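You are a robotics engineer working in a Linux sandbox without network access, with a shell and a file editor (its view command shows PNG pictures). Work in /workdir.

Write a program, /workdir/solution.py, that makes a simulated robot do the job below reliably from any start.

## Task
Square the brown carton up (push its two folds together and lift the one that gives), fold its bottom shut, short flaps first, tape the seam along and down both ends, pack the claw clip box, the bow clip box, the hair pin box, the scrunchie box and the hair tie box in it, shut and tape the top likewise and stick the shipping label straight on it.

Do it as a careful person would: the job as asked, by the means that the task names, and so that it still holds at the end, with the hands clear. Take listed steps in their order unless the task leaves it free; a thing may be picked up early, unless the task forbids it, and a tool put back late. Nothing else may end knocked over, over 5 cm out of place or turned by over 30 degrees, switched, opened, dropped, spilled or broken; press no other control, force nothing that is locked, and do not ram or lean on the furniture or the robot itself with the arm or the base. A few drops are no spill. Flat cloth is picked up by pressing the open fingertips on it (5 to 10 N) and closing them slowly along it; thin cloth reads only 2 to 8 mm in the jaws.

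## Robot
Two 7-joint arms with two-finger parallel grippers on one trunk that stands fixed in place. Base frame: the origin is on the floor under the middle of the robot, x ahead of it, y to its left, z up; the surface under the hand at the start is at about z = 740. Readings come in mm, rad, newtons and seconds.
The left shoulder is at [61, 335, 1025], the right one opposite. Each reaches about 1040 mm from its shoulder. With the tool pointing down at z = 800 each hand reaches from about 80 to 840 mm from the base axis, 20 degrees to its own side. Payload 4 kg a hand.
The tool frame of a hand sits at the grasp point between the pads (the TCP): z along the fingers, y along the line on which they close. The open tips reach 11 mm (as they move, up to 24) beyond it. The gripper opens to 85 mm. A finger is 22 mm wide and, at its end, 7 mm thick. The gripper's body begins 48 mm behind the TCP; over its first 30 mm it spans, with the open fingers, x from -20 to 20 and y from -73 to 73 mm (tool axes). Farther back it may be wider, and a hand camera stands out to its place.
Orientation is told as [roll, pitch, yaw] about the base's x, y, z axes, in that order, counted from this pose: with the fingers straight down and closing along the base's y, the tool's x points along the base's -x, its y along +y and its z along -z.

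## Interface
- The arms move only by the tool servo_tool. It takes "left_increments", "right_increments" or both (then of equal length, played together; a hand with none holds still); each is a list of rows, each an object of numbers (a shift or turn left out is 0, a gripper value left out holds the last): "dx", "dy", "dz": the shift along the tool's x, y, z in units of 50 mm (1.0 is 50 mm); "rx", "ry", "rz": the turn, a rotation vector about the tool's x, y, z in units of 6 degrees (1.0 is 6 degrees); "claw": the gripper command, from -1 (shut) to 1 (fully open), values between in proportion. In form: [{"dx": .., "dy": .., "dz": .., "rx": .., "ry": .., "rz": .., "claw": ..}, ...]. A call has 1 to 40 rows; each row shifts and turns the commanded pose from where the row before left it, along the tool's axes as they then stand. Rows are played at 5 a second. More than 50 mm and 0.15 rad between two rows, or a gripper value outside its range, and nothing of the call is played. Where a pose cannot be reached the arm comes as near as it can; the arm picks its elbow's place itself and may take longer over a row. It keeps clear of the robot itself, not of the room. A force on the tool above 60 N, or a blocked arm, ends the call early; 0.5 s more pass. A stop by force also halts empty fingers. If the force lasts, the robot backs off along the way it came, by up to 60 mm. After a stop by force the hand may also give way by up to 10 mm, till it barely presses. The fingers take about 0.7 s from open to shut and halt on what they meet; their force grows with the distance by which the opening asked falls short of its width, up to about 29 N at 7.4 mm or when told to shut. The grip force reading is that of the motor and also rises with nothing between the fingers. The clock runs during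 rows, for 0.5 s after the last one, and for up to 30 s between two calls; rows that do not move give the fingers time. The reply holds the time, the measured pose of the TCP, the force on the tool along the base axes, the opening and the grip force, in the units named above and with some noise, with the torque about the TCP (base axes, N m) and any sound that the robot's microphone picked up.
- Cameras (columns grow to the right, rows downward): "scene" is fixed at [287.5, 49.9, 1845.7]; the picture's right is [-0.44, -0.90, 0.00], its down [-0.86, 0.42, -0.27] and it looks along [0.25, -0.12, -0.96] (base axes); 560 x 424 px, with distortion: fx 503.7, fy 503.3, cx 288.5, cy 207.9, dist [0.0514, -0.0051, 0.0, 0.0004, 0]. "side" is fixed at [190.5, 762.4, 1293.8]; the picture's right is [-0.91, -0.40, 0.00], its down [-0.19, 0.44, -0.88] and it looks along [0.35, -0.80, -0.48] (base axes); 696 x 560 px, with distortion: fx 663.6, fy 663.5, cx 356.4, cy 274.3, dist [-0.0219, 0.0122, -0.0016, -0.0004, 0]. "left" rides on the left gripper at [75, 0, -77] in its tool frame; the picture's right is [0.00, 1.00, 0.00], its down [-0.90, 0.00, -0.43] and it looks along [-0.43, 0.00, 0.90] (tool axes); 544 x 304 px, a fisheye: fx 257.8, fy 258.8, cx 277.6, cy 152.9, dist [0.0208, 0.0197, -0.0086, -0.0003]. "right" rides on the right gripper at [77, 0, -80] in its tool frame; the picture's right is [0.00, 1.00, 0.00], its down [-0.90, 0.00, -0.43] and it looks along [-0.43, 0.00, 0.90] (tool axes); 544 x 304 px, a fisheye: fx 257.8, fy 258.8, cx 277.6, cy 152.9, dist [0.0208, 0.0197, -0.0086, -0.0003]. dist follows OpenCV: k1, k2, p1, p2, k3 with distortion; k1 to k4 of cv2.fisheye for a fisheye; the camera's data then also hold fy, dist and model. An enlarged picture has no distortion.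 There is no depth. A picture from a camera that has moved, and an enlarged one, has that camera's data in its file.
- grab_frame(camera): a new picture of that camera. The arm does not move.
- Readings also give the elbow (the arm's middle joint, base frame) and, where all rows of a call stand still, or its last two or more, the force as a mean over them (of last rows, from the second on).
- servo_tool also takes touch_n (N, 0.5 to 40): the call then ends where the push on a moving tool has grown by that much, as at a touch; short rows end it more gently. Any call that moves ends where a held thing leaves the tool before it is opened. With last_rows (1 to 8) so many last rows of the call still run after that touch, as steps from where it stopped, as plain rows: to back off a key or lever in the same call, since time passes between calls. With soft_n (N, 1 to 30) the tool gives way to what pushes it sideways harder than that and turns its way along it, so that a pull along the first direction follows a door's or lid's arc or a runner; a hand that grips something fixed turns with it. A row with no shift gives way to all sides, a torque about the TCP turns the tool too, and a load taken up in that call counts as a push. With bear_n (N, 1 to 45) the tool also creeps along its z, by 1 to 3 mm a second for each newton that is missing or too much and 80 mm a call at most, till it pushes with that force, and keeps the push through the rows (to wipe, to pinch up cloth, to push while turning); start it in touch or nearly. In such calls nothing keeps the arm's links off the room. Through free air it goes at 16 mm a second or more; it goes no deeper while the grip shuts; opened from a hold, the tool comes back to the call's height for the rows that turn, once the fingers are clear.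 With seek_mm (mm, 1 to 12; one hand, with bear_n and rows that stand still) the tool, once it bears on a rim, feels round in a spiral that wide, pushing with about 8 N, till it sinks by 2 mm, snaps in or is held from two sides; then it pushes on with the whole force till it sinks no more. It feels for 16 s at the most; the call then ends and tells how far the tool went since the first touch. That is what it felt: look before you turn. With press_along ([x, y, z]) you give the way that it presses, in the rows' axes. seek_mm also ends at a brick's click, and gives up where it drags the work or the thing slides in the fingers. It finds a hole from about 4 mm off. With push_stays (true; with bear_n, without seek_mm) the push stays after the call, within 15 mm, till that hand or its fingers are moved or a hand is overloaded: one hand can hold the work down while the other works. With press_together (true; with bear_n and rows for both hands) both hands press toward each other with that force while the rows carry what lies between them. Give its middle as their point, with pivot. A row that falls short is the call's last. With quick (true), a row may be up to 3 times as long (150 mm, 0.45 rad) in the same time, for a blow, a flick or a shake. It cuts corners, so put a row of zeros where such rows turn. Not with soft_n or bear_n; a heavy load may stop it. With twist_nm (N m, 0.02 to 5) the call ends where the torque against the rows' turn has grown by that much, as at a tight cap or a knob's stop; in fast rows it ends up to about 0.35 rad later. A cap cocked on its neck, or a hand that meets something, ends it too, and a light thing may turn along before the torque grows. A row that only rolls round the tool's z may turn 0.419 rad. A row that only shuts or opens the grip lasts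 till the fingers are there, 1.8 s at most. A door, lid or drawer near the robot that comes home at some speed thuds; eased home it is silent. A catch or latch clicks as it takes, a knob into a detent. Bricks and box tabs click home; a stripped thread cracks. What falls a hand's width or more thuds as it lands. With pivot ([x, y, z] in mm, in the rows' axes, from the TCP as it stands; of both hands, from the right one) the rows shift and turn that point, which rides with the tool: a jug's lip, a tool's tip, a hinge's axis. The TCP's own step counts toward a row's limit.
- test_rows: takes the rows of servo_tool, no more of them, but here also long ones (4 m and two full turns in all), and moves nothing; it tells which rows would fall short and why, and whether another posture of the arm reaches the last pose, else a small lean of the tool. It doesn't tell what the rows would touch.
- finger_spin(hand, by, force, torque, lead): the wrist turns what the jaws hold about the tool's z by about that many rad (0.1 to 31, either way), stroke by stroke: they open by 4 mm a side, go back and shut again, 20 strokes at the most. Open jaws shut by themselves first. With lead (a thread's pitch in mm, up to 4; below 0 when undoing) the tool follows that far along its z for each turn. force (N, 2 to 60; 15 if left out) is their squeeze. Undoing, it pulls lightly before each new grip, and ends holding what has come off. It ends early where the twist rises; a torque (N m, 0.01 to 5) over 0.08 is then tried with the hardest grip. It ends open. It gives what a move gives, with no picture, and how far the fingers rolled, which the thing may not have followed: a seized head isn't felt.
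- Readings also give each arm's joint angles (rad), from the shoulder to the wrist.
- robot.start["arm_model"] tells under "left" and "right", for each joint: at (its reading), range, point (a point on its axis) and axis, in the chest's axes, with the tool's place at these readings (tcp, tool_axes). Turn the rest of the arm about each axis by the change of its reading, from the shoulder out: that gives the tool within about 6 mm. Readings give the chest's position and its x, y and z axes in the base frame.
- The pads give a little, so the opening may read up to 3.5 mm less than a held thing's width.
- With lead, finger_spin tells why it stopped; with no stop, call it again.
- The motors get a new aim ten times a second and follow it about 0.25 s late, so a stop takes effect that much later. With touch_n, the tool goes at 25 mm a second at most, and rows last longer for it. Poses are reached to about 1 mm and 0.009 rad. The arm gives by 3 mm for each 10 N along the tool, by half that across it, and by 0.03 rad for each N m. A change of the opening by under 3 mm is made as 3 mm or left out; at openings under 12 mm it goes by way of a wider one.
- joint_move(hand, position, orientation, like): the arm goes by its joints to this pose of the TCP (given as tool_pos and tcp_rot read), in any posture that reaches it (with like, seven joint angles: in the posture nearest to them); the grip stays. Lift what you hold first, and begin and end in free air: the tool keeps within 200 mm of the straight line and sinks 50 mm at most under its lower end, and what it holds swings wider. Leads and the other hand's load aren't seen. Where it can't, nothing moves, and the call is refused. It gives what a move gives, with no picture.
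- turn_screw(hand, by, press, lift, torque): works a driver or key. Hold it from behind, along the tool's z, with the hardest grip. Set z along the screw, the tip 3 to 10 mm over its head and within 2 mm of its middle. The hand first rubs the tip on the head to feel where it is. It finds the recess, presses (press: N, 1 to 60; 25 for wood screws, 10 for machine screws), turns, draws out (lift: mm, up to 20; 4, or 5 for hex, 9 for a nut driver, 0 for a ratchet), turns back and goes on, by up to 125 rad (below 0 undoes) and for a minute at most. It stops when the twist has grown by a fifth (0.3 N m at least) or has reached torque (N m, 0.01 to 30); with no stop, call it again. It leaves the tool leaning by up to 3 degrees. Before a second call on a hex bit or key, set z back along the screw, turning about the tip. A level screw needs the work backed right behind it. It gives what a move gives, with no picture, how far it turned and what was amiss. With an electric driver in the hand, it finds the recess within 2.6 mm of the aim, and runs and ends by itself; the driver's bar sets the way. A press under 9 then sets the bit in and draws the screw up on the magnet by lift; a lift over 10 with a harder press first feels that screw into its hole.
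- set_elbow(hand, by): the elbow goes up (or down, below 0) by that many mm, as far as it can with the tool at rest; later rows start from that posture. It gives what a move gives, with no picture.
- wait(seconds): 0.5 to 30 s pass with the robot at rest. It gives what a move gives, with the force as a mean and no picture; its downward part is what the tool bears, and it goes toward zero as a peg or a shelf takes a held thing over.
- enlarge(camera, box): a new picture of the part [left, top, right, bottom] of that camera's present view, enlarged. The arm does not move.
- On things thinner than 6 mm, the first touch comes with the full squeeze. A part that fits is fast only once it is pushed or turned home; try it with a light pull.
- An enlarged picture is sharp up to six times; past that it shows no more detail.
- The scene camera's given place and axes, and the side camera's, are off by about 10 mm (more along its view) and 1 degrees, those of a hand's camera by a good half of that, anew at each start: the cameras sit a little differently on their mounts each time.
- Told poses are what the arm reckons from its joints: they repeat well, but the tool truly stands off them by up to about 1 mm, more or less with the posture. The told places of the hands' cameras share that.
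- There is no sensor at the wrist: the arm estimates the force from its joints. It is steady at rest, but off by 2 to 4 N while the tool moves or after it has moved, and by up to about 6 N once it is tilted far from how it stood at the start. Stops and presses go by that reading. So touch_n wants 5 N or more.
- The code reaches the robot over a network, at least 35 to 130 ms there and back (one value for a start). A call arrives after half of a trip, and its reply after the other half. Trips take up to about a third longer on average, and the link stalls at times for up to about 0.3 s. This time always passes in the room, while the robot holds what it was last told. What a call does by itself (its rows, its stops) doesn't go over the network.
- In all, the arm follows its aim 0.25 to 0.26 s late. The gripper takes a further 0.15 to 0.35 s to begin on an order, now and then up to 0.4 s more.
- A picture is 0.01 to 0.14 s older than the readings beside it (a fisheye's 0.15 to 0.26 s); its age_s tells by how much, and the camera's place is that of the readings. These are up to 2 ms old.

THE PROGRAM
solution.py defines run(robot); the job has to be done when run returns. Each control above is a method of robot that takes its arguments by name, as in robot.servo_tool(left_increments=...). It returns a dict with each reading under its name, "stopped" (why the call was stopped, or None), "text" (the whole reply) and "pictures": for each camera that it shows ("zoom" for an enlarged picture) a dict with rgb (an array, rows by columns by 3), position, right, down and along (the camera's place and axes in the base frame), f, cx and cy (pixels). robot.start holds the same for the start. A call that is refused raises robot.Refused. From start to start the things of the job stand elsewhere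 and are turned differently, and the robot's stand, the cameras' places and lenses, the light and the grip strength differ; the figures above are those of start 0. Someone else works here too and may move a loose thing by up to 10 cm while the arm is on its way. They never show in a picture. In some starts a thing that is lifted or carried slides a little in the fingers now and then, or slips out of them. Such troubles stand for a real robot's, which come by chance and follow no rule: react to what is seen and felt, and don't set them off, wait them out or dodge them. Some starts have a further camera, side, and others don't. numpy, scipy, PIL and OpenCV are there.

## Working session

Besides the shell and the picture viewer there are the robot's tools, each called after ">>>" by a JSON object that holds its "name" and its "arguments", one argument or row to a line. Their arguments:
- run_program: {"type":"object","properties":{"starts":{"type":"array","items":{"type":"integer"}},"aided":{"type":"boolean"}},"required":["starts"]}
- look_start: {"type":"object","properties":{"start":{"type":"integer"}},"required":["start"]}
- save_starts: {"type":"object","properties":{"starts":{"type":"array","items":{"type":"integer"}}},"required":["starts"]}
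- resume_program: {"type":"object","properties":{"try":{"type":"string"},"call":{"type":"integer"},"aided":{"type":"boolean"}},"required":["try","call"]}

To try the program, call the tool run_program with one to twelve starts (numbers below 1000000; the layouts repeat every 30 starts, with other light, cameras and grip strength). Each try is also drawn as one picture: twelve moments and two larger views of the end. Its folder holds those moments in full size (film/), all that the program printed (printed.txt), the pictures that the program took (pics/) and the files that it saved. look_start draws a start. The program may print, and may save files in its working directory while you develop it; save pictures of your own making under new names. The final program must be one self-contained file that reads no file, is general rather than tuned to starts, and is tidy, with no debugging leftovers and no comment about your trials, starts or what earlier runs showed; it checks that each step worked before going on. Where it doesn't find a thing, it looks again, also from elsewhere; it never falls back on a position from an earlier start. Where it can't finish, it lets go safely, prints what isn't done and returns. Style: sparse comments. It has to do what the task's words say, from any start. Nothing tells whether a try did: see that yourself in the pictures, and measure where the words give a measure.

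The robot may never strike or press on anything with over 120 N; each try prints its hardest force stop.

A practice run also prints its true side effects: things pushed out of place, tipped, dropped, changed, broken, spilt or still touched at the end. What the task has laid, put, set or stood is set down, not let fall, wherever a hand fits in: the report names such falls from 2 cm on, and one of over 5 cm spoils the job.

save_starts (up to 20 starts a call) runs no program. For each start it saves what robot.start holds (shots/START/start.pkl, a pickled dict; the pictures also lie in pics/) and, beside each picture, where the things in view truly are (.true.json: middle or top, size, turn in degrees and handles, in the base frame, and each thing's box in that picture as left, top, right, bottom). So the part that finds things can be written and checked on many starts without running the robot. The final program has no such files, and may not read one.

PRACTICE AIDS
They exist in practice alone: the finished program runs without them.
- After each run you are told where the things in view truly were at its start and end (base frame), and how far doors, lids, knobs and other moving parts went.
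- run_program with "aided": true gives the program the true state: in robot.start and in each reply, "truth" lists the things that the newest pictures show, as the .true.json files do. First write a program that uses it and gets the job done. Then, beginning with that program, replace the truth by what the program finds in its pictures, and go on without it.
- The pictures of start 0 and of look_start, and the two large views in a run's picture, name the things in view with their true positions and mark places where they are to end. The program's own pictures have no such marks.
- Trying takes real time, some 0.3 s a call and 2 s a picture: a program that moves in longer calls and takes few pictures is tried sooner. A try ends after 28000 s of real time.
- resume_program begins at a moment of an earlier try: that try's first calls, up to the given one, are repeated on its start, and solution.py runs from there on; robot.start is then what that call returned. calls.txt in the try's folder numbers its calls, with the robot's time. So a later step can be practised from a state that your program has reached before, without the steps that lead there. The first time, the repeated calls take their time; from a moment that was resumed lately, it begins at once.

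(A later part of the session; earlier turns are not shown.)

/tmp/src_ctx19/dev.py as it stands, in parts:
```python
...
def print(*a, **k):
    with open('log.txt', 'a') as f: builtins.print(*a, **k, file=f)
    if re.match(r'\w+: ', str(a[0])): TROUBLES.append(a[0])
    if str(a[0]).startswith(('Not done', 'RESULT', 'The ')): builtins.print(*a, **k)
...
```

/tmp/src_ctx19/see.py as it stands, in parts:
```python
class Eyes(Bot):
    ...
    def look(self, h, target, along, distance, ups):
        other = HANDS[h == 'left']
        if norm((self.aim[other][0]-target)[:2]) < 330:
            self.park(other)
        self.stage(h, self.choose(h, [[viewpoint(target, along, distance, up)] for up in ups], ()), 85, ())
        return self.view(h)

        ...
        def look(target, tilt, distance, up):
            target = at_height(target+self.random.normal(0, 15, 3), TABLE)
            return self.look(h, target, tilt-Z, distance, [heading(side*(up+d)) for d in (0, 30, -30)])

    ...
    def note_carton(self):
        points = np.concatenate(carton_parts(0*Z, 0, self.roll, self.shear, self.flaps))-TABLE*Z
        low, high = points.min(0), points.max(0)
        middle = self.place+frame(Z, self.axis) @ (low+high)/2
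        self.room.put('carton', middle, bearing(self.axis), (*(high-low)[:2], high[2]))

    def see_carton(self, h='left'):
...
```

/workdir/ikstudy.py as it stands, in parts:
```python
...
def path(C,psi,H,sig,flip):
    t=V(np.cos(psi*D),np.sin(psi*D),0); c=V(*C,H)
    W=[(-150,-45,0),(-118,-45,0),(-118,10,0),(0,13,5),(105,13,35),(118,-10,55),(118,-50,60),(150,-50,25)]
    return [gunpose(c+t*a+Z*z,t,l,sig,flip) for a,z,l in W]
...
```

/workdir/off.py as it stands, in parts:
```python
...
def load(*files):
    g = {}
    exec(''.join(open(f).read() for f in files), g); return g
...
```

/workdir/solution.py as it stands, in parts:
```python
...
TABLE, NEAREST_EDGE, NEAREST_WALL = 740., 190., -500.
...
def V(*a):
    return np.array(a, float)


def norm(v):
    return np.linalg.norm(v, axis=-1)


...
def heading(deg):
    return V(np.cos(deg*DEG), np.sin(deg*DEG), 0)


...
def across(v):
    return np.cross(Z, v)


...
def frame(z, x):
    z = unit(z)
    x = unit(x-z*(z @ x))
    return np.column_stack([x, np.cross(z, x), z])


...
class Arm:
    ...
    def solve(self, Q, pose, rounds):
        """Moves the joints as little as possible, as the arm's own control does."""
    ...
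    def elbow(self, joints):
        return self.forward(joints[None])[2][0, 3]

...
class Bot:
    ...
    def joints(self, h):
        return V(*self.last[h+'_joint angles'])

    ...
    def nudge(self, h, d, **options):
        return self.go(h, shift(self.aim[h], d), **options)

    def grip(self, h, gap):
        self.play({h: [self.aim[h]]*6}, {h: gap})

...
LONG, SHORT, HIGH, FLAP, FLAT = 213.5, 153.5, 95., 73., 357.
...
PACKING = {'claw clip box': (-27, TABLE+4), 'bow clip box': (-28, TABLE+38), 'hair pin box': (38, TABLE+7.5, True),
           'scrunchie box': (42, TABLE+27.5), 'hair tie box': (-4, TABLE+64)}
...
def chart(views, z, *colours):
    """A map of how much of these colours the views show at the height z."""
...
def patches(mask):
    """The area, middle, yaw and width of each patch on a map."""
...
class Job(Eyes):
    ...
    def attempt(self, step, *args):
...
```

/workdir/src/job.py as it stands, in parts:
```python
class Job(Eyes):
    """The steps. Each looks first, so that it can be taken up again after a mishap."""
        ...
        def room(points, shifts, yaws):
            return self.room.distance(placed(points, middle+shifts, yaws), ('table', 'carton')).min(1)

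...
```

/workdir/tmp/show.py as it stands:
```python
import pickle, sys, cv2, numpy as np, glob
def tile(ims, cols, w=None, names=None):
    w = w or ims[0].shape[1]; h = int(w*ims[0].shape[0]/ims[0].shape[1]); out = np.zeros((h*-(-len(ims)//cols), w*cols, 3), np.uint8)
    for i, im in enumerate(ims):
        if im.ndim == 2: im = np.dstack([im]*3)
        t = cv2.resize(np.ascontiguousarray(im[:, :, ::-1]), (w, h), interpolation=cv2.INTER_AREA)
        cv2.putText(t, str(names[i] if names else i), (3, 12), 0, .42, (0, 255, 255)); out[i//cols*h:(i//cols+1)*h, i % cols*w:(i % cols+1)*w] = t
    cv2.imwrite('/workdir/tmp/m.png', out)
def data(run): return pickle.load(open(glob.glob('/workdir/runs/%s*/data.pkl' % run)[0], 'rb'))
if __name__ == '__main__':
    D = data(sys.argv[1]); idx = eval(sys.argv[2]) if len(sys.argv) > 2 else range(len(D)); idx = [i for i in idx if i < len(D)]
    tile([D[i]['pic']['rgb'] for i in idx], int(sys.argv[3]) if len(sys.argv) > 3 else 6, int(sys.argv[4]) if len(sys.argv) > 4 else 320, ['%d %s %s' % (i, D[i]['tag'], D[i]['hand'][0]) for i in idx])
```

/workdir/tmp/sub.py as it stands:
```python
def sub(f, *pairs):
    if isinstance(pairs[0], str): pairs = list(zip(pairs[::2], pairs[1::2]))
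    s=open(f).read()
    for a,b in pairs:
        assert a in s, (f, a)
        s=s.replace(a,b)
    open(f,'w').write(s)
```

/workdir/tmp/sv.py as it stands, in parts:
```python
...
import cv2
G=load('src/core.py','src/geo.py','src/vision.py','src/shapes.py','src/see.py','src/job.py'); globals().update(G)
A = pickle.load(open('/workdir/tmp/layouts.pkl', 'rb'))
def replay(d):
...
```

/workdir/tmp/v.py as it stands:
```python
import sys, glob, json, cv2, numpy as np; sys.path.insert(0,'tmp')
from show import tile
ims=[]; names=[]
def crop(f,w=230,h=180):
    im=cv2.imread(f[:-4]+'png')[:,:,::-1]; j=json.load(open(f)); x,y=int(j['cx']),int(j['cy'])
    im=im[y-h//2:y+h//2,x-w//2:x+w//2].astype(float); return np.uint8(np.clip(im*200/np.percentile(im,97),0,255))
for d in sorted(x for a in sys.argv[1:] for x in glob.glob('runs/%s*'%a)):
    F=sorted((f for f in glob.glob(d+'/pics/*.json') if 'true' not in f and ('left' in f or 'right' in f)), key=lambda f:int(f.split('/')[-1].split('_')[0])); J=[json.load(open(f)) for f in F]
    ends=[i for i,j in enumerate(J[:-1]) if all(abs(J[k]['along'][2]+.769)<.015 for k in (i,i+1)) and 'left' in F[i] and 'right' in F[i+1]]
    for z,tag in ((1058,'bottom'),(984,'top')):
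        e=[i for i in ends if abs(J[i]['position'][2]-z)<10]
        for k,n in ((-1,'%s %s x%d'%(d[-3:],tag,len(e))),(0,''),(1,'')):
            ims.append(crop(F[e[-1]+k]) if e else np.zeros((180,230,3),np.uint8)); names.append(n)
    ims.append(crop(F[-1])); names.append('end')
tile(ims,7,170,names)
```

```bash
cd /workdir && python3 tmp/v.py 116 && cp tmp/m.png tmp/m116.png; python3 - <<'EOF'
import sys, glob, json, cv2, numpy as np; sys.path.insert(0,'tmp')
from show import tile
ims=[];names=[]
for d,n in (('runs/116_start652',35),('runs/116_start636',0)):
    F=sorted((f for f in glob.glob(d+'/pics/*.json') if 'true' not in f and ('left' in f or 'right' in f)), key=lambda f:int(f.split('/')[-1].split('_')[0]))
    best=[];cur=[]
    for f in F:
        cur=cur+[f] if 'right' in f.split('/')[-1] else []
        if len(cur)>len(best): best=cur
    print(d,len(best))
    for f in best:
        j=json.load(open(f)); print(f.split('/')[-1][:3],[round(x) for x in j['position']],round(j['along'][2],2),end='; ')
    print()
EOF
```

```text
runs/116_start652 32
638 [498, -95, 1157] -1.0; 649 [495, -95, 1157] -1.0; 652 [407, -441, 1017] -1.0; 657 [414, -354, 884] -0.86; 663 [452, -55, 1042] -0.86; 670 [495, -96, 1158] -1.0; 674 [495, -96, 1158] -1.0; 680 [420, -343, 1018] -1.0; 684 [432, -257, 876] -0.86; 690 [453, -56, 1044] -0.86; 699 [496, -96, 1157] -1.0; 703 [496, -95, 1156] -1.0; 706 [476, -446, 1017] -1.0; 710 [562, -464, 864] -0.86; 716 [530, -127, 1042] -0.86; 726 [495, -96, 1156] -1.0; 730 [495, -96, 1156] -1.0; 734 [525, -346, 1017] -1.0; 738 [521, -436, 883] -0.86; 744 [526, -124, 1043] -0.86; 751 [496, -95, 1156] -1.0; 764 [497, -95, 1157] -1.0; 768 [524, -349, 1018] -1.0; 774 [469, -114, 1002] -0.94; 778 [496, 30, 1003] -0.94; 783 [525, 0, 916] -0.86; 794 [496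, -95, 1157] -1.0; 798 [486, -77, 1157] -1.0; 801 [540, -452, 1017] -1.0; 805 [547, -369, 879] -0.86; 812 [422, -27, 1042] -0.86; 819 [487, -78, 1156] -1.0; 
runs/116_start636 25
523 [486, -57, 1157] -1.0; 526 [458, -416, 1016] -1.0; 530 [517, -354, 883] -0.86; 537 [442, -17, 1042] -0.86; 546 [485, -57, 1156] -1.0; 550 [484, -57, 1156] -1.0; 554 [526, -347, 1016] -1.0; 558 [596, -291, 874] -0.86; 565 [441, -18, 1042] -0.86; 572 [484, -58, 1156] -1.0; 576 [484, -56, 1156] -1.0; 579 [502, -463, 1016] -1.0; 583 [565, -533, 865] -0.86; 589 [519, -88, 1042] -0.86; 597 [482, -57, 1158] -1.0; 601 [482, -57, 1158] -1.0; 604 [605, -417, 1018] -1.0; 608 [648, -463, 884] -0.86; 614 [515, -85, 1044] -0.86; 623 [484, -56, 1157] -1.0; 627 [485, -56, 1157] -1.0; 632 [546, -505, 1017] -1.0; 639 [613, -450, 879] -0.86; 645 [424, -1, 1042] -0.86; 654 [485, -55, 1157] -1.0; 
```

View /workdir/tmp/m116.png

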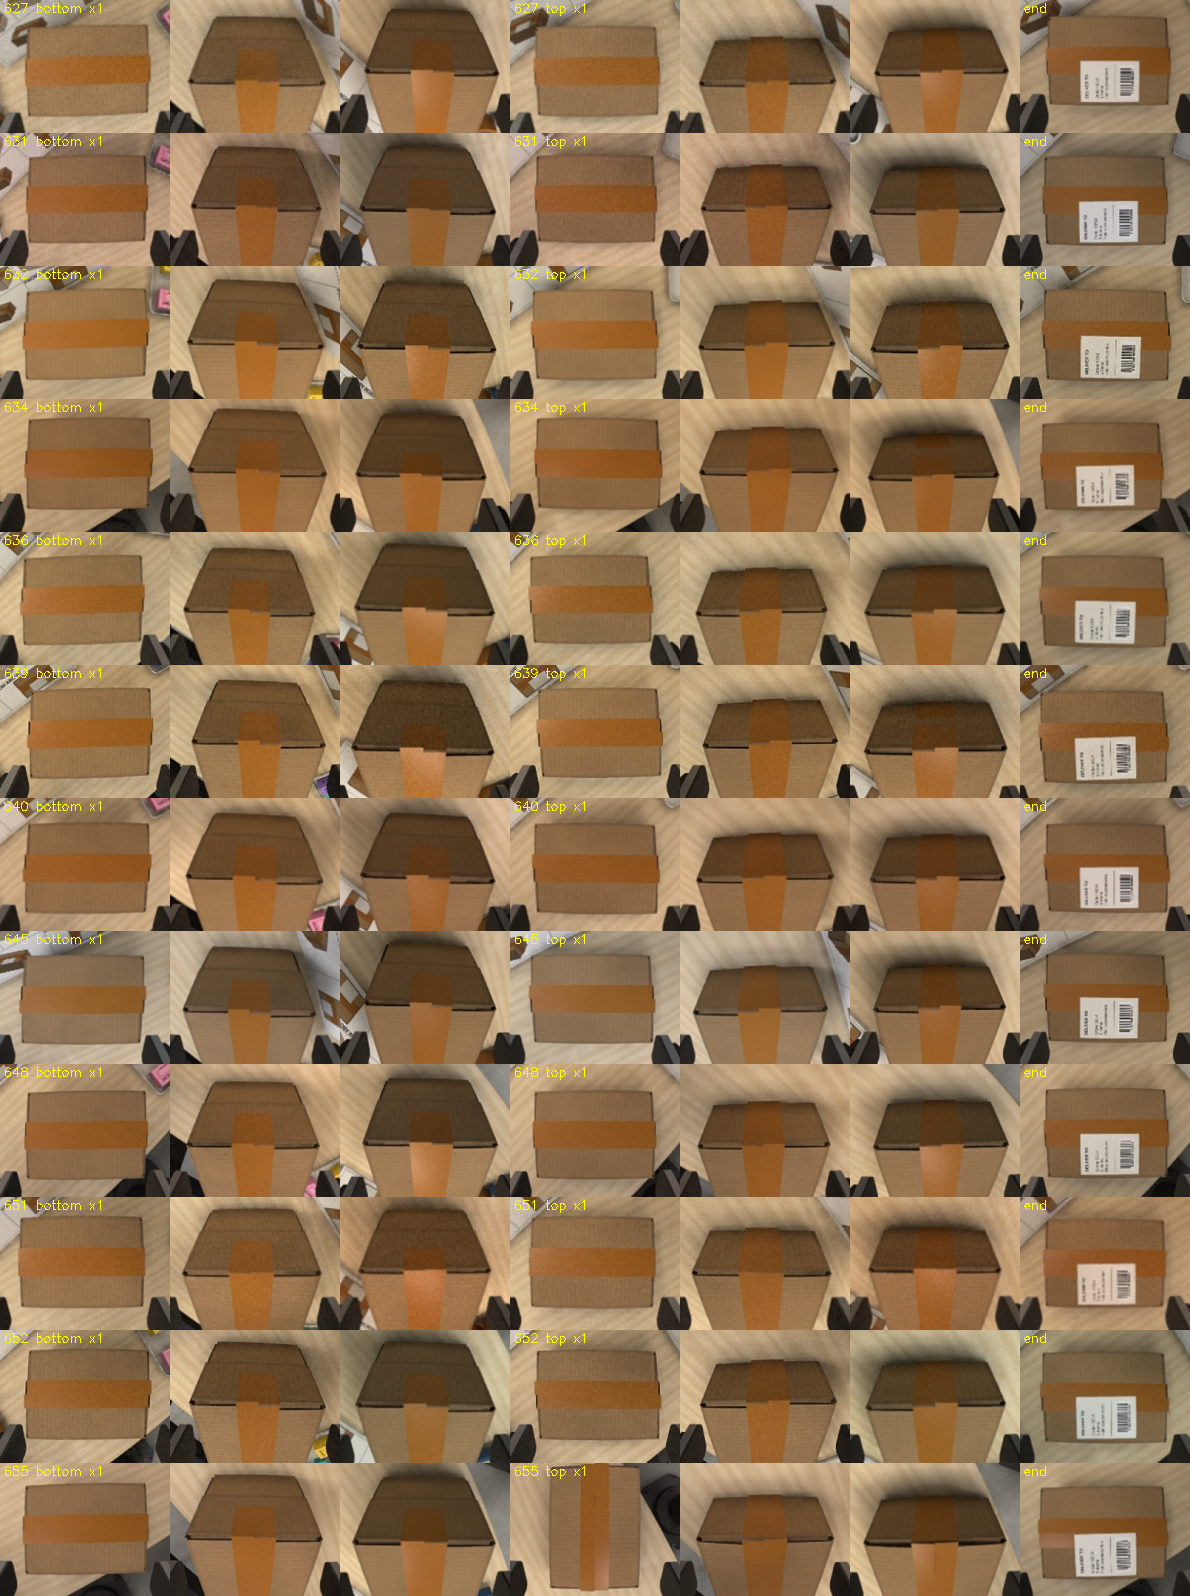

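```bash
cd /workdir && python3 - <<'EOF'
import sys, glob, json, cv2, numpy as np; sys.path.insert(0,'tmp')
from show import tile
ims=[];names=[]
def add(f): ims.append(cv2.imread(f)[:,:,::-1]); names.append(f.split('start')[1][:3]+' '+f.split('/')[-1][:3])
for n in (638,649,730,744,751,764,768,774,778,783,794,798,819): add(f'runs/116_start652/pics/{n}_right.png')
for n in (546,597,654): add(f'runs/116_start636/pics/{n}_right.png')
d='runs/116_start655'
F=sorted((f for f in glob.glob(d+'/pics/*.json') if 'true' not in f and ('left' in f or 'right' in f)), key=lambda f:int(f.split('/')[-1].split('_')[0]))
best=[];cur=[]
for f in F:
    cur=cur+[f] if 'right' in f.split('/')[-1] else []
    if len(cur)>len(best): best=cur
i=F.index(best[-1])
for f in F[i:i+8]: add(f[:-4]+'png')
tile(ims,4,340,names)
EOF
grep -n "def is_packed" -A16 solution.py; grep -n "def pack(" -A26 solution.py; sed -n 530,538p solution.py
```

```text
1305:    def is_packed(self, name):
1306-        self.see_carton('right')
1307-        found = patches(chart(self.views[:1], TABLE+50, name) > .5)
1308-        spots = [np.abs((middle-self.place) @ frame(Z, self.axis)) for area, middle, *_ in found if area > 700]
1309-        return any(a < LONG/2 and b < SHORT/2 for a, b, _ in spots)
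1310-
1311-    def note_label(self, middle, axes):
1312-        self.label = middle, axes
1313-        self.room.put('feeder', middle+60*axes[:, 0], bearing(axes[:, 0]), (110, 100, 106))
1314-
1315-    def see_label(self):
1316-        self.note_label(*self.find('label', 'left', lambda views: best_fit(search_label(views), .88),
1317-                                   self.label[0], 240, [X, -Y, Y]))
1318-        return self.label
1319-
1320-    def see_pinch(self, pinch):
1321-        """The right camera tells how the label sits in the left hand; the tray, which is white too, is left out."""
1845:    def pack(self, name, aside, floor, lengthwise=False):
1846-        """Sets a box down aside from the carton's middle, at the height floor."""
1847-        self.park('left')
1848-        if self.is_packed(name):
1849-            return
1850-        if norm(self.place-self.spot) > 30:
1851-            self.line_up()
1852-            self.park('left')
1853-        box = self.lay_flat(name)
1854-        middle, along = box[0], level(box[1][:, 0])
1855-        length, width, height = BOXES[name]
1856-        span, hold = (length if lengthwise else width), min(height-8, 17)
1857-        inward = -np.sign(aside)*across(-self.axis)
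1858-        outward = middle-at_height(self.arm['right'].shoulder, middle[2])
1859-        tilt = turn(across(outward), -np.interp(norm(outward), (660, 740), (0, 9)))
1860-
1861-        def route(x):
1862-            R = tilt @ lean(-x, Z, 85)
1863-            pick = at_tip(middle+(height/2-hold)*Z, R, span)
1864-            slope = 90+np.arcsin(R[:, 2] @ x)/DEG
1865-            rest = at_tip(at_height(self.place-abs(aside)*inward, floor+height-hold), lean(-inward, Z, slope), span)
1866-            above = shift(pick, -90*R[:, 2])
1867-            high = at_height(above[0]-unit(outward)*np.interp(norm(outward), (600, 740), (0, 70)), 970), R
1868-            return [above, pick, above, high, (at_height(rest[0], 970), rest[1]), rest]
1869-
1870-        x = across(along) if lengthwise else along
1871-        _, pick, above, high, over, rest = path = self.choose('right', [route(x), route(-x)], ('carton', 'tray'))
GUN_AXIS, LABEL_HEIGHT, TRAY_FLOOR = TABLE+29, TABLE+75, TABLE+4
BOXES = {'claw clip box': V(85, 46, 34), 'bow clip box': V(80, 50, 26), 'hair pin box': V(70, 36, 20),
         'scrunchie box': V(54, 54, 34), 'hair tie box': V(75, 40, 28)}
# Two stacks in the middle, clear of the short flaps' swing: how far aside, at what height, and whether held by its length.
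PACKING = {'claw clip box': (-27, TABLE+4), 'bow clip box': (-28, TABLE+38), 'hair pin box': (38, TABLE+7.5, True),
           'scrunchie box': (42, TABLE+27.5), 'hair tie box': (-4, TABLE+64)}


def lean(n, r, deg):
```

View /workdir/tmp/m.png

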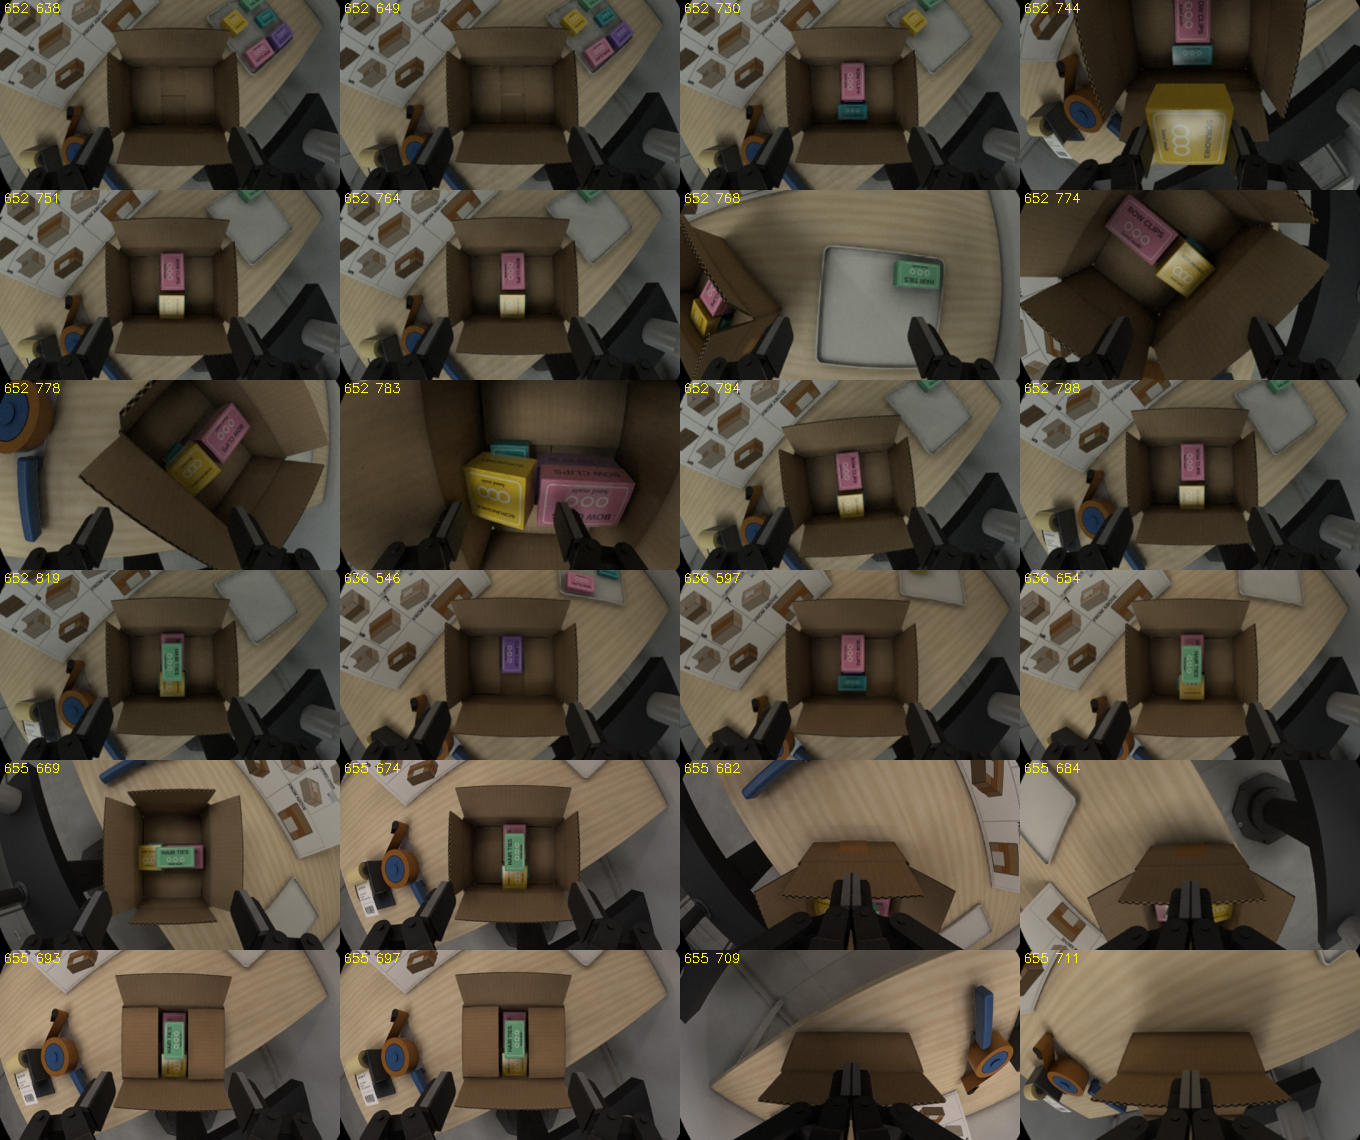

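```bash
cd /workdir && sed -n 1222,1258p solution.py; sed -n 1336,1347p solution.py; sed -n 1813,1844p solution.py; sed -n 1871,1903p solution.py; grep -n "def choose" -A10 solution.py; grep -n "def spread_long_flaps" -A26 solution.py; sed -n 1116,1125p solution.py; tail -6 solution.py; python3 - <<'EOF'
import glob
d='runs/116_start652'
F=sorted((f for f in glob.glob(d+'/pics/*.png') if '/000_' not in f and ('left' in f or 'right' in f)), key=lambda f:int(f.split('/')[-1].split('_')[0]))
C=[l.strip() for l in open(d+'/calls.txt') if 'grab_frame' in l]
print(len(F),len(C))
for f,c in zip(F,C):
    if 630<int(f.split('/')[-1][:3])<770: print(f.split('/')[-1],c,end='; ')
EOF
```

```text
    def note_carton(self):
        points = np.concatenate(carton_parts(0*Z, 0, self.roll, self.shear, self.flaps))-TABLE*Z
        low, high = points.min(0), points.max(0)
        middle = self.place+frame(Z, self.axis) @ (low+high)/2
        self.room.put('carton', middle, bearing(self.axis), (*(high-low)[:2], high[2]))

    def see_carton(self, h='left'):
        def search(views):
            return best_fit(search_carton(views, self.place, self.axis, (self.roll, self.seen_roll), self.shear, self.flaps), .86)

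        self.note_carton()
        u, v = self.axis, across(self.axis)
        if self.roll % 180:
            way = at_height(self.place, self.top()), 320, [v, -u, u, -v]
        elif self.shear < 15:
            way = self.place-30*v, 400, [v, -v, u, -u]
        else:
            way = self.place+50*Z, 380, [-v, u, -u, v], .55*v-Z
        self.place, self.axis, self.roll, self.shear, self.flaps = self.find('carton', h, search, *way)
        self.seen_roll = self.roll
        self.note_carton()

    def confirm_carton(self, *hands, within=11):
        fitted = fit_carton([self.view(h) for h in hands], self.place, self.axis, self.roll, self.shear, self.flaps)
        return self.confirm('carton', self.place, fitted, within)

    def seam_is_taped(self):
        self.see_carton()
        t, g, middle = -self.axis, across(self.axis), at_height(self.place, self.top())
        shows = [np.quantile(stands_out(self.views[0], middle+np.outer(range(-90, 91, 15), t), g), .2)]
        for h, n in (('left', t), ('right', -t)):
            end = middle+LONG/2*n
            view = self.look(h, end-20*Z, -.83*n-Z, 220, [n, across(n), -across(n)])
            shows.append(stands_out(view, end-np.outer((20, 30), Z), g).min())
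        return min(shows) > .17 and self.flaps[2:].min() > 75

        label, agree = best_fit((fit_label(self.views[:1], (middle+axes @ V(-d, d, 0), axes)) for d in (0, 25)), .85)
        return label if agree > GOOD and norm(label[0]-middle) < 90 else None


class Job(Eyes):
    """The steps. Each looks first, so that it can be taken up again after a mishap."""

    def __init__(self, robot):
        super().__init__(robot)
        self.spot = self.seam = self.gun_home = self.gun_rest = self.way_back = self.pinch = self.laid_with = None
        self.gun_taken = self.tape_laid = False

    # Packing

    def grip_box(self, name, span):
        self.grip('right', span-5)
        if abs(self.gap('right')-span+1) > 3:
            raise Failed(f'the {name} is not between the fingers')

    def free_spot(self):
        spots = MAP[::8, :280:8].reshape(-1, 3)+(TABLE+10)*Z
        reach = norm(spots-self.arm['right'].shoulder)
        room = [self.room.distance(spots, ('table',)), spots[:, 0]-self.room.edge+20, reach-300, 780-reach]
        return at_height(spots[np.min(room, 0).argmax()], TABLE)

    def lay_flat(self, name):
        """Takes a box that has not landed flat to a free spot and leans it till it topples."""
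        size, spot = BOXES[name], self.free_spot()
        for _ in range(3):
            box = self.see_box(name)
            if abs(box[1][2, 2]) > .85:
                return box
            path = self.choose('right', [toppling(box, size, spot, way, side) for way in (1, -1) for side in (1, -1)], ())
            self.stage('right', path, size[2]+16, ())
            if self.go('right', path[1], step=6, touch_n=8):
                self.nudge('right', 2*Z)
            self.grip_box(name, size[2])
            self.boxes[name] = spot
            self.go('right', *path[2:4], step=15)
            self.go('right', path[4], step=5, touch_n=12)
            self.grip('right', size[2]+8)
            self.go('right', *path[5:], step=8)
        raise Failed(f'the {name} does not lie flat')

        _, pick, above, high, over, rest = path = self.choose('right', [route(x), route(-x)], ('carton', 'tray'))
        self.stage('right', path, span+11, ('carton', 'tray'))
        self.go('right', shift(pick, -(hold+12)*pick[1][:, 2]))
        self.confirm_box(name, box)
        if self.go('right', pick, step=5, touch_n=12) and norm(self.aim['right'][0]-pick[0]) > 6:
            # Opening under pressure draws aside what a finger has come down on.
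            self.play({'right': [self.aim['right']]*12}, {'right': 85}, bear_n=8)
            raise Failed(f'the hand met something on its way to the {name}')
        self.grip_box(name, span)
        self.way_back = name, span, [high, above, pick]
        self.carrying.add('right')
        self.nudge('right', 30*Z, step=8)
        self.go('right', above, high, over, step=25)
        self.confirm_carton('right')
        self.go('right', rest, step=5, touch_n=12)
        self.carrying.clear()
        self.way_back = None
        self.grip('right', span+8)
        self.nudge('right', -25*rest[1][:, 2], step=6)
        self.go('right', over, step=20)
        if not self.is_packed(name):
            raise Failed(f'the {name} is not in the carton')

    def put_box_back(self):
        (name, span, (high, above, pick)), self.way_back = self.way_back, None
        here = self.aim['right'] = self.pose('right')
        if self.gap('right') < span-3.5:
            self.boxes[name] = here[0]
            return
        if norm((here[0]-pick[0])[:2]) > 40:
            self.go('right', (at_height(here[0], high[0][2]), here[1]), high, above, step=25)
        self.go('right', pick, step=5, touch_n=12)

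419:    def choose(self, h, routes, touch=('carton',)):
420-        """A route that the arm can take as it stands, or else the easiest."""
421-        route = first_good(routes, lambda r: self.directly(h, r, touch), 25)
422-        return route if self.directly(h, route, touch) >= 25 else first_good(routes, lambda r: self.ease(h, r, touch, False))
423-
424-    def ladder(self, h, pose):
425-        """Poses above this one, from the lowest in which the hand is well clear of all things down to itself."""
426-        poses, balls = [], self.arm[h].hand()
427-        for z in range(0, 181, 30):
428-            poses.insert(0, shift(pose, z*Z))
429-            if (self.room.distance(poses[0][0]+balls[:, :3] @ pose[1].T)-balls[:, 3]).min() > 45:
1646:    def spread_long_flaps(self):
1647-        self.line_up()
1648-        where, start = (self.place, -self.axis, self.top()), round(self.flaps[2:].max())
1649-        self.bend_flaps([[in_long_flaps(*where, a) for a in range(-12-max(start, 0), 61, 4)]], 2)
1650-        self.flaps = np.r_[self.flaps[:2], -30, -30]
1651-        self.see_carton()
1652-        if self.flaps[2:].max() > -15:
1653-            raise Failed('a long flap does not stay open')
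1654-
1655-    def hold_seam(self):
1656-        where = self.place, -self.axis, self.top()
1657-        seams = [on_seam(*where, *way) for way in ((60, 0), (50, 0), (60, 6), (55, 12))]
1658-        gun_way = [self.aim['left']]+taping(*where, self.in_hand, TAPE_START[::2], TAPE_FIRST_END[3::3])
1659-        with self.kept_free(self.sweep('left', self.joints('left'), gun_way)):
1660-            routes = [[shift(seam, 80*Z), seam, beside_seam(*where)] for seam in seams]
1661-            route = first_good(routes, lambda r: self.ease('right', r, alone=False), 13)
1662-            self.stage('right', route, 50)
1663-        self.confirm_carton('right')
1664-        self.go('right', shift(route[1], 60*Z))
1665-        self.go('right', shift(route[1], -7*Z), step=4)
1666-        self.flaps = OPEN+90
1667-        self.note_carton()
1668-
1669-    # Taping
1670-
1671-    def note_empty_hand(self):
1672-        self.gun_taken, self.arm['left'].load, self.arm['left'].bend = False, NO_LOAD, 0
        super().__init__(robot)
        self.mount, self.views = {}, []
        self.place, self.axis, self.roll, self.shear, self.flaps = None, -Y, 0, 2., OPEN
        self.seen_roll, self.in_hand = 0, SAGGED
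        self.gun = self.label = self.tray = None
        self.boxes = {}

    def top(self):
        return TOP_UPSIDE_DOWN if self.roll == 90 else TOP_UPRIGHT

            self.attempt(self.let_go)
            print('Not done:', ', '.join(step[0] for step in steps))


def run(robot):
    Job(robot).work()
132 132
632_left.png 573 1120.2 s grab_frame; 638_right.png 579 1129.2 s grab_frame; 649_right.png 589 1147.7 s grab_frame; 652_right.png 592 1152.0 s grab_frame; 657_right.png 597 1160.4 s grab_frame; 663_right.png 603 1171.9 s grab_frame; 670_right.png 610 1193.3 s grab_frame; 674_right.png 614 1196.8 s grab_frame; 680_right.png 619 1206.0 s grab_frame; 684_right.png 623 1210.0 s grab_frame; 690_right.png 629 1221.1 s grab_frame; 699_right.png 638 1240.5 s grab_frame; 703_right.png 642 1246.5 s grab_frame; 706_right.png 645 1252.0 s grab_frame; 710_right.png 649 1256.2 s grab_frame; 716_right.png 655 1268.2 s grab_frame; 726_right.png 664 1287.7 s grab_frame; 730_right.png 668 1291.1 s grab_frame; 734_right.png 672 1296.3 s grab_frame; 738_right.png 676 1301.8 s grab_frame; 744_right.png 682 1313.0 s grab_frame; 751_right.png 689 1329.4 s grab_frame; 764_right.png 701 1345.2 s grab_frame; 768_right.png 705 1350.5 s grab_frame; 
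```

```bash
cd /workdir && cat > tmp/e.py <<'EOF'
from sub import sub
sub('src/see.py', """        self.see_carton('right')
        found = patches(chart(self.views[:1], TABLE+50, name) > .5)
        spots = [np.abs((middle-self.place) @ frame(Z, self.axis)) for area, middle, *_ in found if area > 700]
        return any(a < LONG/2 and b < SHORT/2 for a, b, _ in spots)
""", '''        """Glare can hide a box's colour, so a box that was let go over the carton is looked for at a slant too."""

        def inside(spot):
            return abs((spot-self.place) @ u) < LONG/2 and abs((spot-self.place) @ v) < SHORT/2

        def shows(view):
            return any(area > 700 and inside(middle) for area, middle, *_ in patches(chart([view], TABLE+50, name) > .5))

        def views():
            yield self.views[0]
            for slant in (.4, -.4) if inside(self.boxes[name]) else ():
                with suppress(NoWay):
                    yield self.look('right', self.place+50*Z, slant*u-Z, 360, [v, -u, u, -v])

        self.see_carton('right')
        u, v = self.axis, across(self.axis)
        return any(map(shows, views()))
''')
sub('src/job.py', """        self.way_back = None
        self.grip('right', span+8)
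        self.nudge('right', -25*rest[1][:, 2], step=6)
""", """        self.way_back, self.boxes[name] = None, rest[0]
        self.grip('right', span+8)
        self.nudge('right', -25*rest[1][:, 2], step=6)
""")
EOF
python3 tmp/e.py; python3 - <<'EOF'
import sys; sys.path[:0]=['tmp','.']
from sv import *
J,k=replay('runs/116_start652')
S=dict(job={n:getattr(J,n) for n in ('mount','gun','label','tray','boxes')},room=J.room.__dict__)
open('/tmp/test652.py','w').write('''
def prepared(robot):
    import pickle
    S = pickle.loads(%r)
    J = Job(robot); J.__dict__.update(S['job']); J.room.__dict__.update(S['room'])
    J.place, J.axis, J.roll, J.seen_roll, J.shear, J.flaps = V(495, -96, TABLE), heading(-128), 270, 270, 88, V(0, 0, -30, -30); J.spot = J.place; J.note_carton()
    return J
''' % pickle.dumps(S))
print(json.load(open('runs/116_start652/pics/730_right.json')))
EOF
python3 build.py final; sed -n 254,380p solution.py; sed -n 393,525p solution.py
```

```text
{'position': [495.4, -95.5, 1156.5], 'right': [-0.6857, -0.7279, -0.003], 'down': [-0.7279, 0.6857, 0.0031], 'along': [-0.0002, 0.0044, -1.0], 'f': 257.8, 'cx': 277.6, 'cy': 152.9, 'fy': 258.8, 'dist': [0.0208, 0.0197, -0.0086, -0.0003], 'model': 'fisheye', 'age_s': 0.176}
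        return reply

    def pose(self, h):
        return V(*self.last[h+'_tool_pos']), Rotation.from_euler('xyz', self.last[h+'_tcp_rot']).as_matrix() @ DOWN

    def joints(self, h):
        return V(*self.last[h+'_joint angles'])

    def force(self, h):
        return V(*self.last[h+'_wrist_force'])

    def gap(self, h):
        return self.last[h+'_finger_gap']

    def lag(self, h):
        """How far the tool stands off its aim, which grows with the force on it."""
        return self.pose(h)[0]-self.aim[h][0]

    def wait(self, seconds):
        self.call('wait', seconds=seconds)

    def rows(self, h, path, gap):
        rows, (p, R) = [], self.aim[h]
        for q, S in path:
            values = np.r_[R.T @ (q-p)/50, rotvec(R.T @ S)/DEG/6]
            rows.append(dict(zip(('dx', 'dy', 'dz', 'rx', 'ry', 'rz'), values.tolist())))
            p, R = q, S
        if gap is not None:
            rows[0]['claw'] = float(np.clip(gap/42.5-1, -1, 1))
        return rows

    def rows_off_wall(self, path, least=90):
        """How many rows surely leave the right elbow clear of the wall."""
        arm, Q = self.arm['right'], self.joints('right')[None]
        for k, pose in enumerate(path):
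            before, Q = Q, arm.solve(Q, pose, 2)[0]
            least += 30*norm(Q-before)[0]
            if arm.elbow(Q[0])[1] < self.room.wall+least:
                return k
        return len(path)

    def mind_wall(self, path):
        """Raises the elbow where it nears the wall; tells how many rows may be played."""
        if self.rows_off_wall(path[:4]) < len(path[:4]):
            self.call('set_elbow', hand='right', by=300)
            if not self.rows_off_wall(path[:1], 70):
                raise Failed('the right elbow would meet the wall')
        return max(1, self.rows_off_wall(path))

    def free_elbow(self):
        """Takes a right elbow that has come too near the wall off it, by the joints."""
        arm, here = self.arm['right'], self.joints('right')
        if arm.elbow(here)[1] < self.room.wall+75:
            goals = np.clip(here+self.random.normal(0, .15, (400, 7)), arm.low+.15, arm.high-.15)
            free = np.mean([self.clearance('right', Q, None, False) for Q in np.linspace(here, goals, 5)[1:]], 0)
            self.jump('right', goals[np.argmax(free+np.minimum(arm.balls(goals)[0][:, 1, 1], self.room.wall+140))])

    def play(self, paths, gaps, **options):
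        """Plays the rows; tells whether an expected touch ended them."""
        done, total = 0, len(next(iter(paths.values())))
        while done < total:
            n = min(40, total-done)
            if 'right' in paths:
                n = self.mind_wall(paths['right'][done:done+n])
            part = {h: p[done:done+n] for h, p in paths.items()}
            increments = {h+'_increments': self.rows(h, p, gaps.get(h)) for h, p in part.items()}
            reply = self.call('servo_tool', **increments, **options)
            done += n
            short = [row for row in reply['text'].split('\n') if 'out of reach' in row]
            trouble = reply['stopped'] or (short and short[0])
            if not trouble:
                self.aim.update({h: p[-1] for h, p in part.items()})
                continue
            # A stop takes the push out of both arms.
            idle = {h: self.aim[h] for h in HANDS if h not in paths}
            self.aim = {h: self.pose(h) for h in HANDS}
            if 'as much as was asked' in trouble:
                return True
            if 'left the tool' not in trouble or any(h+' hand' in trouble for h in self.carrying):
                raise Failed(trouble)
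            for h, aim in idle.items():
                self.go(h, aim)
            row = done-n+int(re.search(r'\d+', trouble)[0])
            return self.play(dense(self.aim, {h: p[row-1:] for h, p in paths.items()}), gaps, **options)
        return False

    def go(self, h, *poses, step=40., angle=8., gap=None, **options):
        return self.play(dense(self.aim, {h: poses}, step, angle), {h: gap}, **options)

    def both(self, *pairs, step=40., angle=8., **options):
        ways = {h: [pair[i] for pair in pairs] for i, h in enumerate(HANDS)}
        return self.play(dense(self.aim, ways, step, angle), {}, **options)

    def nudge(self, h, d, **options):
        return self.go(h, shift(self.aim[h], d), **options)

    def grip(self, h, gap):
        self.play({h: [self.aim[h]]*6}, {h: gap})

    @contextmanager
    def kept_free(self, balls):
        """Reserves these balls for the other arm's work."""
        self.reserved = balls
        try:
            yield
        finally:
            self.reserved = NO_LOAD

    def clearance(self, h, Q, touch, alone):
        """With touch, the hand is at work: it may meet the table and the things named."""
        B, r = self.arm[h].balls(Q)
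        free = self.room.distance(B)-r
        if touch is not None:
            free[:, 5:7] = self.room.distance(B[:, 5:7], touch)-r[5:7]
            free[:, 7] = 1e3
            free[:, 8:] = self.room.distance(B[:, 8:], ('table', *touch))-r[8:]+15
            apart = (cdist(B.reshape(-1, 3), self.reserved[:, :3])-self.reserved[:, 3]).min(1, initial=1e3).reshape(free.shape)
            free = np.minimum(free, apart-r+15*(np.arange(len(r)) > 6))
        free[:, 1] = np.minimum(free[:, 1], B[:, 1, 1]-self.room.wall-85)
        for side, arm in self.arm.items():
            trunk = np.linspace(at_height(arm.shoulder, 700), arm.shoulder, 6)
            free[:, 3:] = np.minimum(free[:, 3:], norm(B[:, 3:, None]-trunk).min(2)-r[3:]-55)
            if side != h and not alone:
                other, radii = arm.balls(self.joints(side)[None])
                free = np.minimum(free, (norm(B[:, :, None]-other[0])-radii).min(2)-r+15)
        return free.min(1)


    def sweep(self, h, joints, route, balls=None):
        """The balls that the arm passes through on this route."""
        arm, Q, passed = self.arm[h], joints[None], []
        for pose in dense({h: route[0]}, {h: route}, 50, 10)[h]:
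            Q = arm.solve(Q, pose, 3)[0]
            middles, radii = arm.balls(Q)
            passed.append(np.c_[middles[0], radii][:balls])
        return np.concatenate(passed)

    def postures(self, h, route, touch, alone):
        seeds = self.random.uniform((-1.8, 0, -2, .5, -2.8, -1.9, -2.9), (1.8, 1.9, 2, 2.4, 2.8, 1.9, 2.9), (128, 7))
        seeds[0] = self.joints(h)
        Q, miss = self.arm[h].solve(seeds, route[0], 25)
        Q = Q[np.argsort(miss)[:max(1, np.sum(miss < 2e-3))]]
        return Q, self.follow(h, Q, route[0], route, touch, alone)[1]

    def ease(self, h, route, touch=('carton',), alone=True):
        """The margin that the best posture keeps on this route."""
        return self.postures(h, route, touch, alone)[1].max()

    def directly(self, h, route, touch=('carton',), alone=False):
        """The margin kept by going to the route in a straight line and along it."""
        q, there = self.follow(h, self.joints(h)[None], self.aim[h], route[:1])
        return min(there[0]+10, self.follow(h, q, route[0], route, touch, alone)[1][0])

    def choose(self, h, routes, touch=('carton',)):
        """A route that the arm can take as it stands, or else the easiest."""
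        route = first_good(routes, lambda r: self.directly(h, r, touch), 25)
        return route if self.directly(h, route, touch) >= 25 else first_good(routes, lambda r: self.ease(h, r, touch, False))

    def ladder(self, h, pose):
        """Poses above this one, from the lowest in which the hand is well clear of all things down to itself."""
        poses, balls = [], self.arm[h].hand()
        for z in range(0, 181, 30):
            poses.insert(0, shift(pose, z*Z))
            if (self.room.distance(poses[0][0]+balls[:, :3] @ pose[1].T)-balls[:, 3]).min() > 45:
                break
        return poses

    def stage(self, h, route, gap=None, touch=('carton',), alone=False):
        """Goes to the route's first pose, in a posture that is good for all of it."""
        first, pace = route[0], dict(step=25, angle=5) if len(self.arm[h].load) else {}
        best = self.directly(h, route, touch, alone)
        if best < 25:
            here = self.joints(h)[None]
            risen = first_good(self.ladder(h, self.aim[h]), lambda p: self.follow(h, here, self.aim[h], [p], touch)[1][0], 5)
            self.go(h, risen, **pace)
            enough = min(25, self.ease(h, route, touch, alone)-8)
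            route = [first_good(self.ladder(h, first), lambda p: self.ease(h, [p]+route, touch, alone), enough)]+route
            best = self.change_posture(h, route, touch, alone)
        self.go(h, route[0], first, gap=gap, **pace)
        self.true_up(h)
        return best

    def true_up(self, h):
        """Each stop shifts the robot's aim a little off the one kept here; in free air the two can be matched again."""
        if norm(self.lag(h)) > 1.8:
            self.wait(.5)
            wanted, self.aim[h] = self.aim[h], self.pose(h)
            self.go(h, wanted)

    def change_posture(self, h, route, touch, alone):
        for _ in range(8):
            best = self.directly(h, route, touch, alone)
            if best >= 25:
                return best
            Q, margin = first_good((self.postures(h, route, touch, alone) for _ in range(4)), lambda found: found[1].max(), 10)
            margin = np.minimum(margin, self.clearance(h, Q, None, False)+10)
            if best > np.clip(margin.max()-7, -10, 18):
                return best
            if margin.max() > -10:
                self.swing(h, Q[margin > min(margin.max()-4, 32)])
        raise NoWay(f'the {h} arm has no clear way')

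    def swing(self, h, goals):
        """Goes by the joints to one of these postures, in legs so short that the arm keeps to the planned way."""
        arm, here = self.arm[h], self.joints(h)
        goals = goals[self.random.integers(len(goals), size=400)]
        astray = self.random.normal(0, np.linspace(0, .6, 400)[:, None], goals.shape)
        via = np.clip((here+goals)/2+astray, arm.low+.3, arm.high-.3)
        ways = np.r_[np.linspace(here, via, 16), np.linspace(via, goals, 16)]
        free = V(*[self.clearance(h, Q, None, False) for Q in ways])
        tried = np.max([np.sum(cdist(Q, arm.refused, 'chebyshev') < .25, 1) for Q in ways], 0)
        lengths = np.abs([via-here, goals-via]).max(2)
        flips_load = (np.minimum(via[:, 5]*here[5], goals[:, 5]*here[5]) < .4*abs(here[5]))*(len(arm.load) > 0)
        leans_back = ((ways[3:, :, 1] < -.5) & (np.abs(ways[3:, :, 5]) < .8)).any(0)
        awkward = 2*(np.abs(goals[:, 5]) > 1.75)+6*flips_load+6*leans_back+tried/2
        i = np.argmin(lengths.sum(0)*(1+20*np.exp(-free/20).mean(0))+awkward)
        if free[:, i].min() < min(0, free[0, i], free[-1, i])-8:
            return
        for a, b, length in zip((here, via[i]), (via[i], goals[i]), lengths[:, i]):
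            for posture in np.linspace(a, b, int(length)+2)[1:]:
                if not self.jump(h, posture):
                    return

    def stage_both(self, pairs, gap):
        """Each arm leaves room for the other's elbow."""
        routes = {h: [pair[i] for pair in pairs] for i, h in enumerate(HANDS)}
        Q, margin = self.postures('right', routes['right'], ('carton',), True)
        inward = V(*[self.arm['right'].elbow(joints)[1]+330 for joints in Q])
        joints = Q[np.argmax(np.minimum(margin, 30)-.03*np.abs(inward))]
        for h, other in (HANDS, HANDS[::-1]):
            with self.kept_free(self.sweep(other, joints, routes[other], 3)-(0, 0, 0, 25)):
                self.stage(h, routes[h], gap, alone=True)
            joints = self.joints(h)

    def ease_both(self, pairs):
        return min(self.ease(h, [pair[i] for pair in pairs]) for i, h in enumerate(HANDS))

    def resting_place(self, h):
        return V(430, 330 if h == 'left' else max(-400, self.room.wall+215), 1110)

    def park(self, h, gap=None):
        poses = [(self.resting_place(h), frame(-Z, heading(yaw))) for yaw in (0, 60, -60, 120, -120)]
        self.stage(h, [max(poses, key=lambda pose: min(self.directly(h, [pose]), 40))], gap)
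        if abs(self.arm[h].elbow(self.joints(h))[1]) < 270:
            self.call('set_elbow', hand=h, by=300)

    def jump(self, h, posture):
        (place,), (R,), *_ = self.arm[h].forward(posture[None])
        angles = Rotation.from_matrix(R @ DOWN.T).as_euler('xyz')
        try:
            reply = self.call('joint_move', hand=h, position=place.tolist(), orientation=angles.tolist(), like=posture.tolist())
        except Failed:
            self.arm[h].refused = np.r_[self.arm[h].refused[-7:], [posture]]
            return False
        self.aim[h] = self.pose(h)
        if reply['stopped']:
            raise Failed(reply['stopped'])
        return np.abs(self.joints(h)-posture).max() < .4
```

```bash
cd /workdir && sed -n 578,590p runs/116_start652/calls.txt | tr '\n' ';'; cp solution.py /tmp/final_h.py; sed -i 's/heading(-128)/heading(-133)/' /tmp/test652.py; cat > /tmp/test_log.py <<'EOF'

def logged(J):
    mind, call = J.mind_wall, J.call
    state = {}
    def mind_wall(path):
        n = mind(path); arm, Q = J.arm['right'], J.joints('right')[None]; E = [arm.elbow(Q[0])]; q0 = Q[0]; tr = 0
        for pose in path[:n]:
            B, Q = Q, arm.solve(Q, pose, 2)[0]; E.append(arm.elbow(Q[0])); tr += norm(Q-B)[0]
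        state.update(n=n, of=len(path), E=V(*E), q0=q0, q=Q[0], tr=tr); return n
    def called(name, **a):
        r = call(name, **a)
        if name == 'set_elbow': print('set_elbow', r['right_elbow'])
        if name == 'servo_tool' and state:
            e = V(*r['right_elbow'])
            if min(e[1], state['E'][:, 1].min()) < -520 or abs(e[1]-state['E'][-1, 1]) > 30:
                print(r['t'], state['n'], state['of'], 'travel %.1f' % state['tr'], 'pred', state['E'][:, 1].astype(int), 'real', e, state['q0'].round(2), state['q'].round(2), J.joints('right').round(2), r['stopped'])
            state.clear()
        return r
    J.mind_wall, J.call = mind_wall, called
    return J

def run(robot):
    J = logged(prepared(robot)); print('wall', J.room.wall)
    for name, place in PACKING.items():
        print(name, J.attempt(J.pack, name, *place), J.last['t'])
EOF
cat /tmp/final_h.py /tmp/test652.py /tmp/test_log.py > solution.py
```

```text
578 1129.1 s wait;579 1129.2 s grab_frame;580 1134.7 s servo_tool;581 1136.3 s wait;582 1138.1 s joint_move;583 1140.8 s servo_tool;584 1141.8 s servo_tool;585 1142.8 s servo_tool;586 1143.9 s servo_tool;587 1146.6 s servo_tool;588 1147.7 s wait;589 1147.7 s grab_frame;590 1150.9 s servo_tool;
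```

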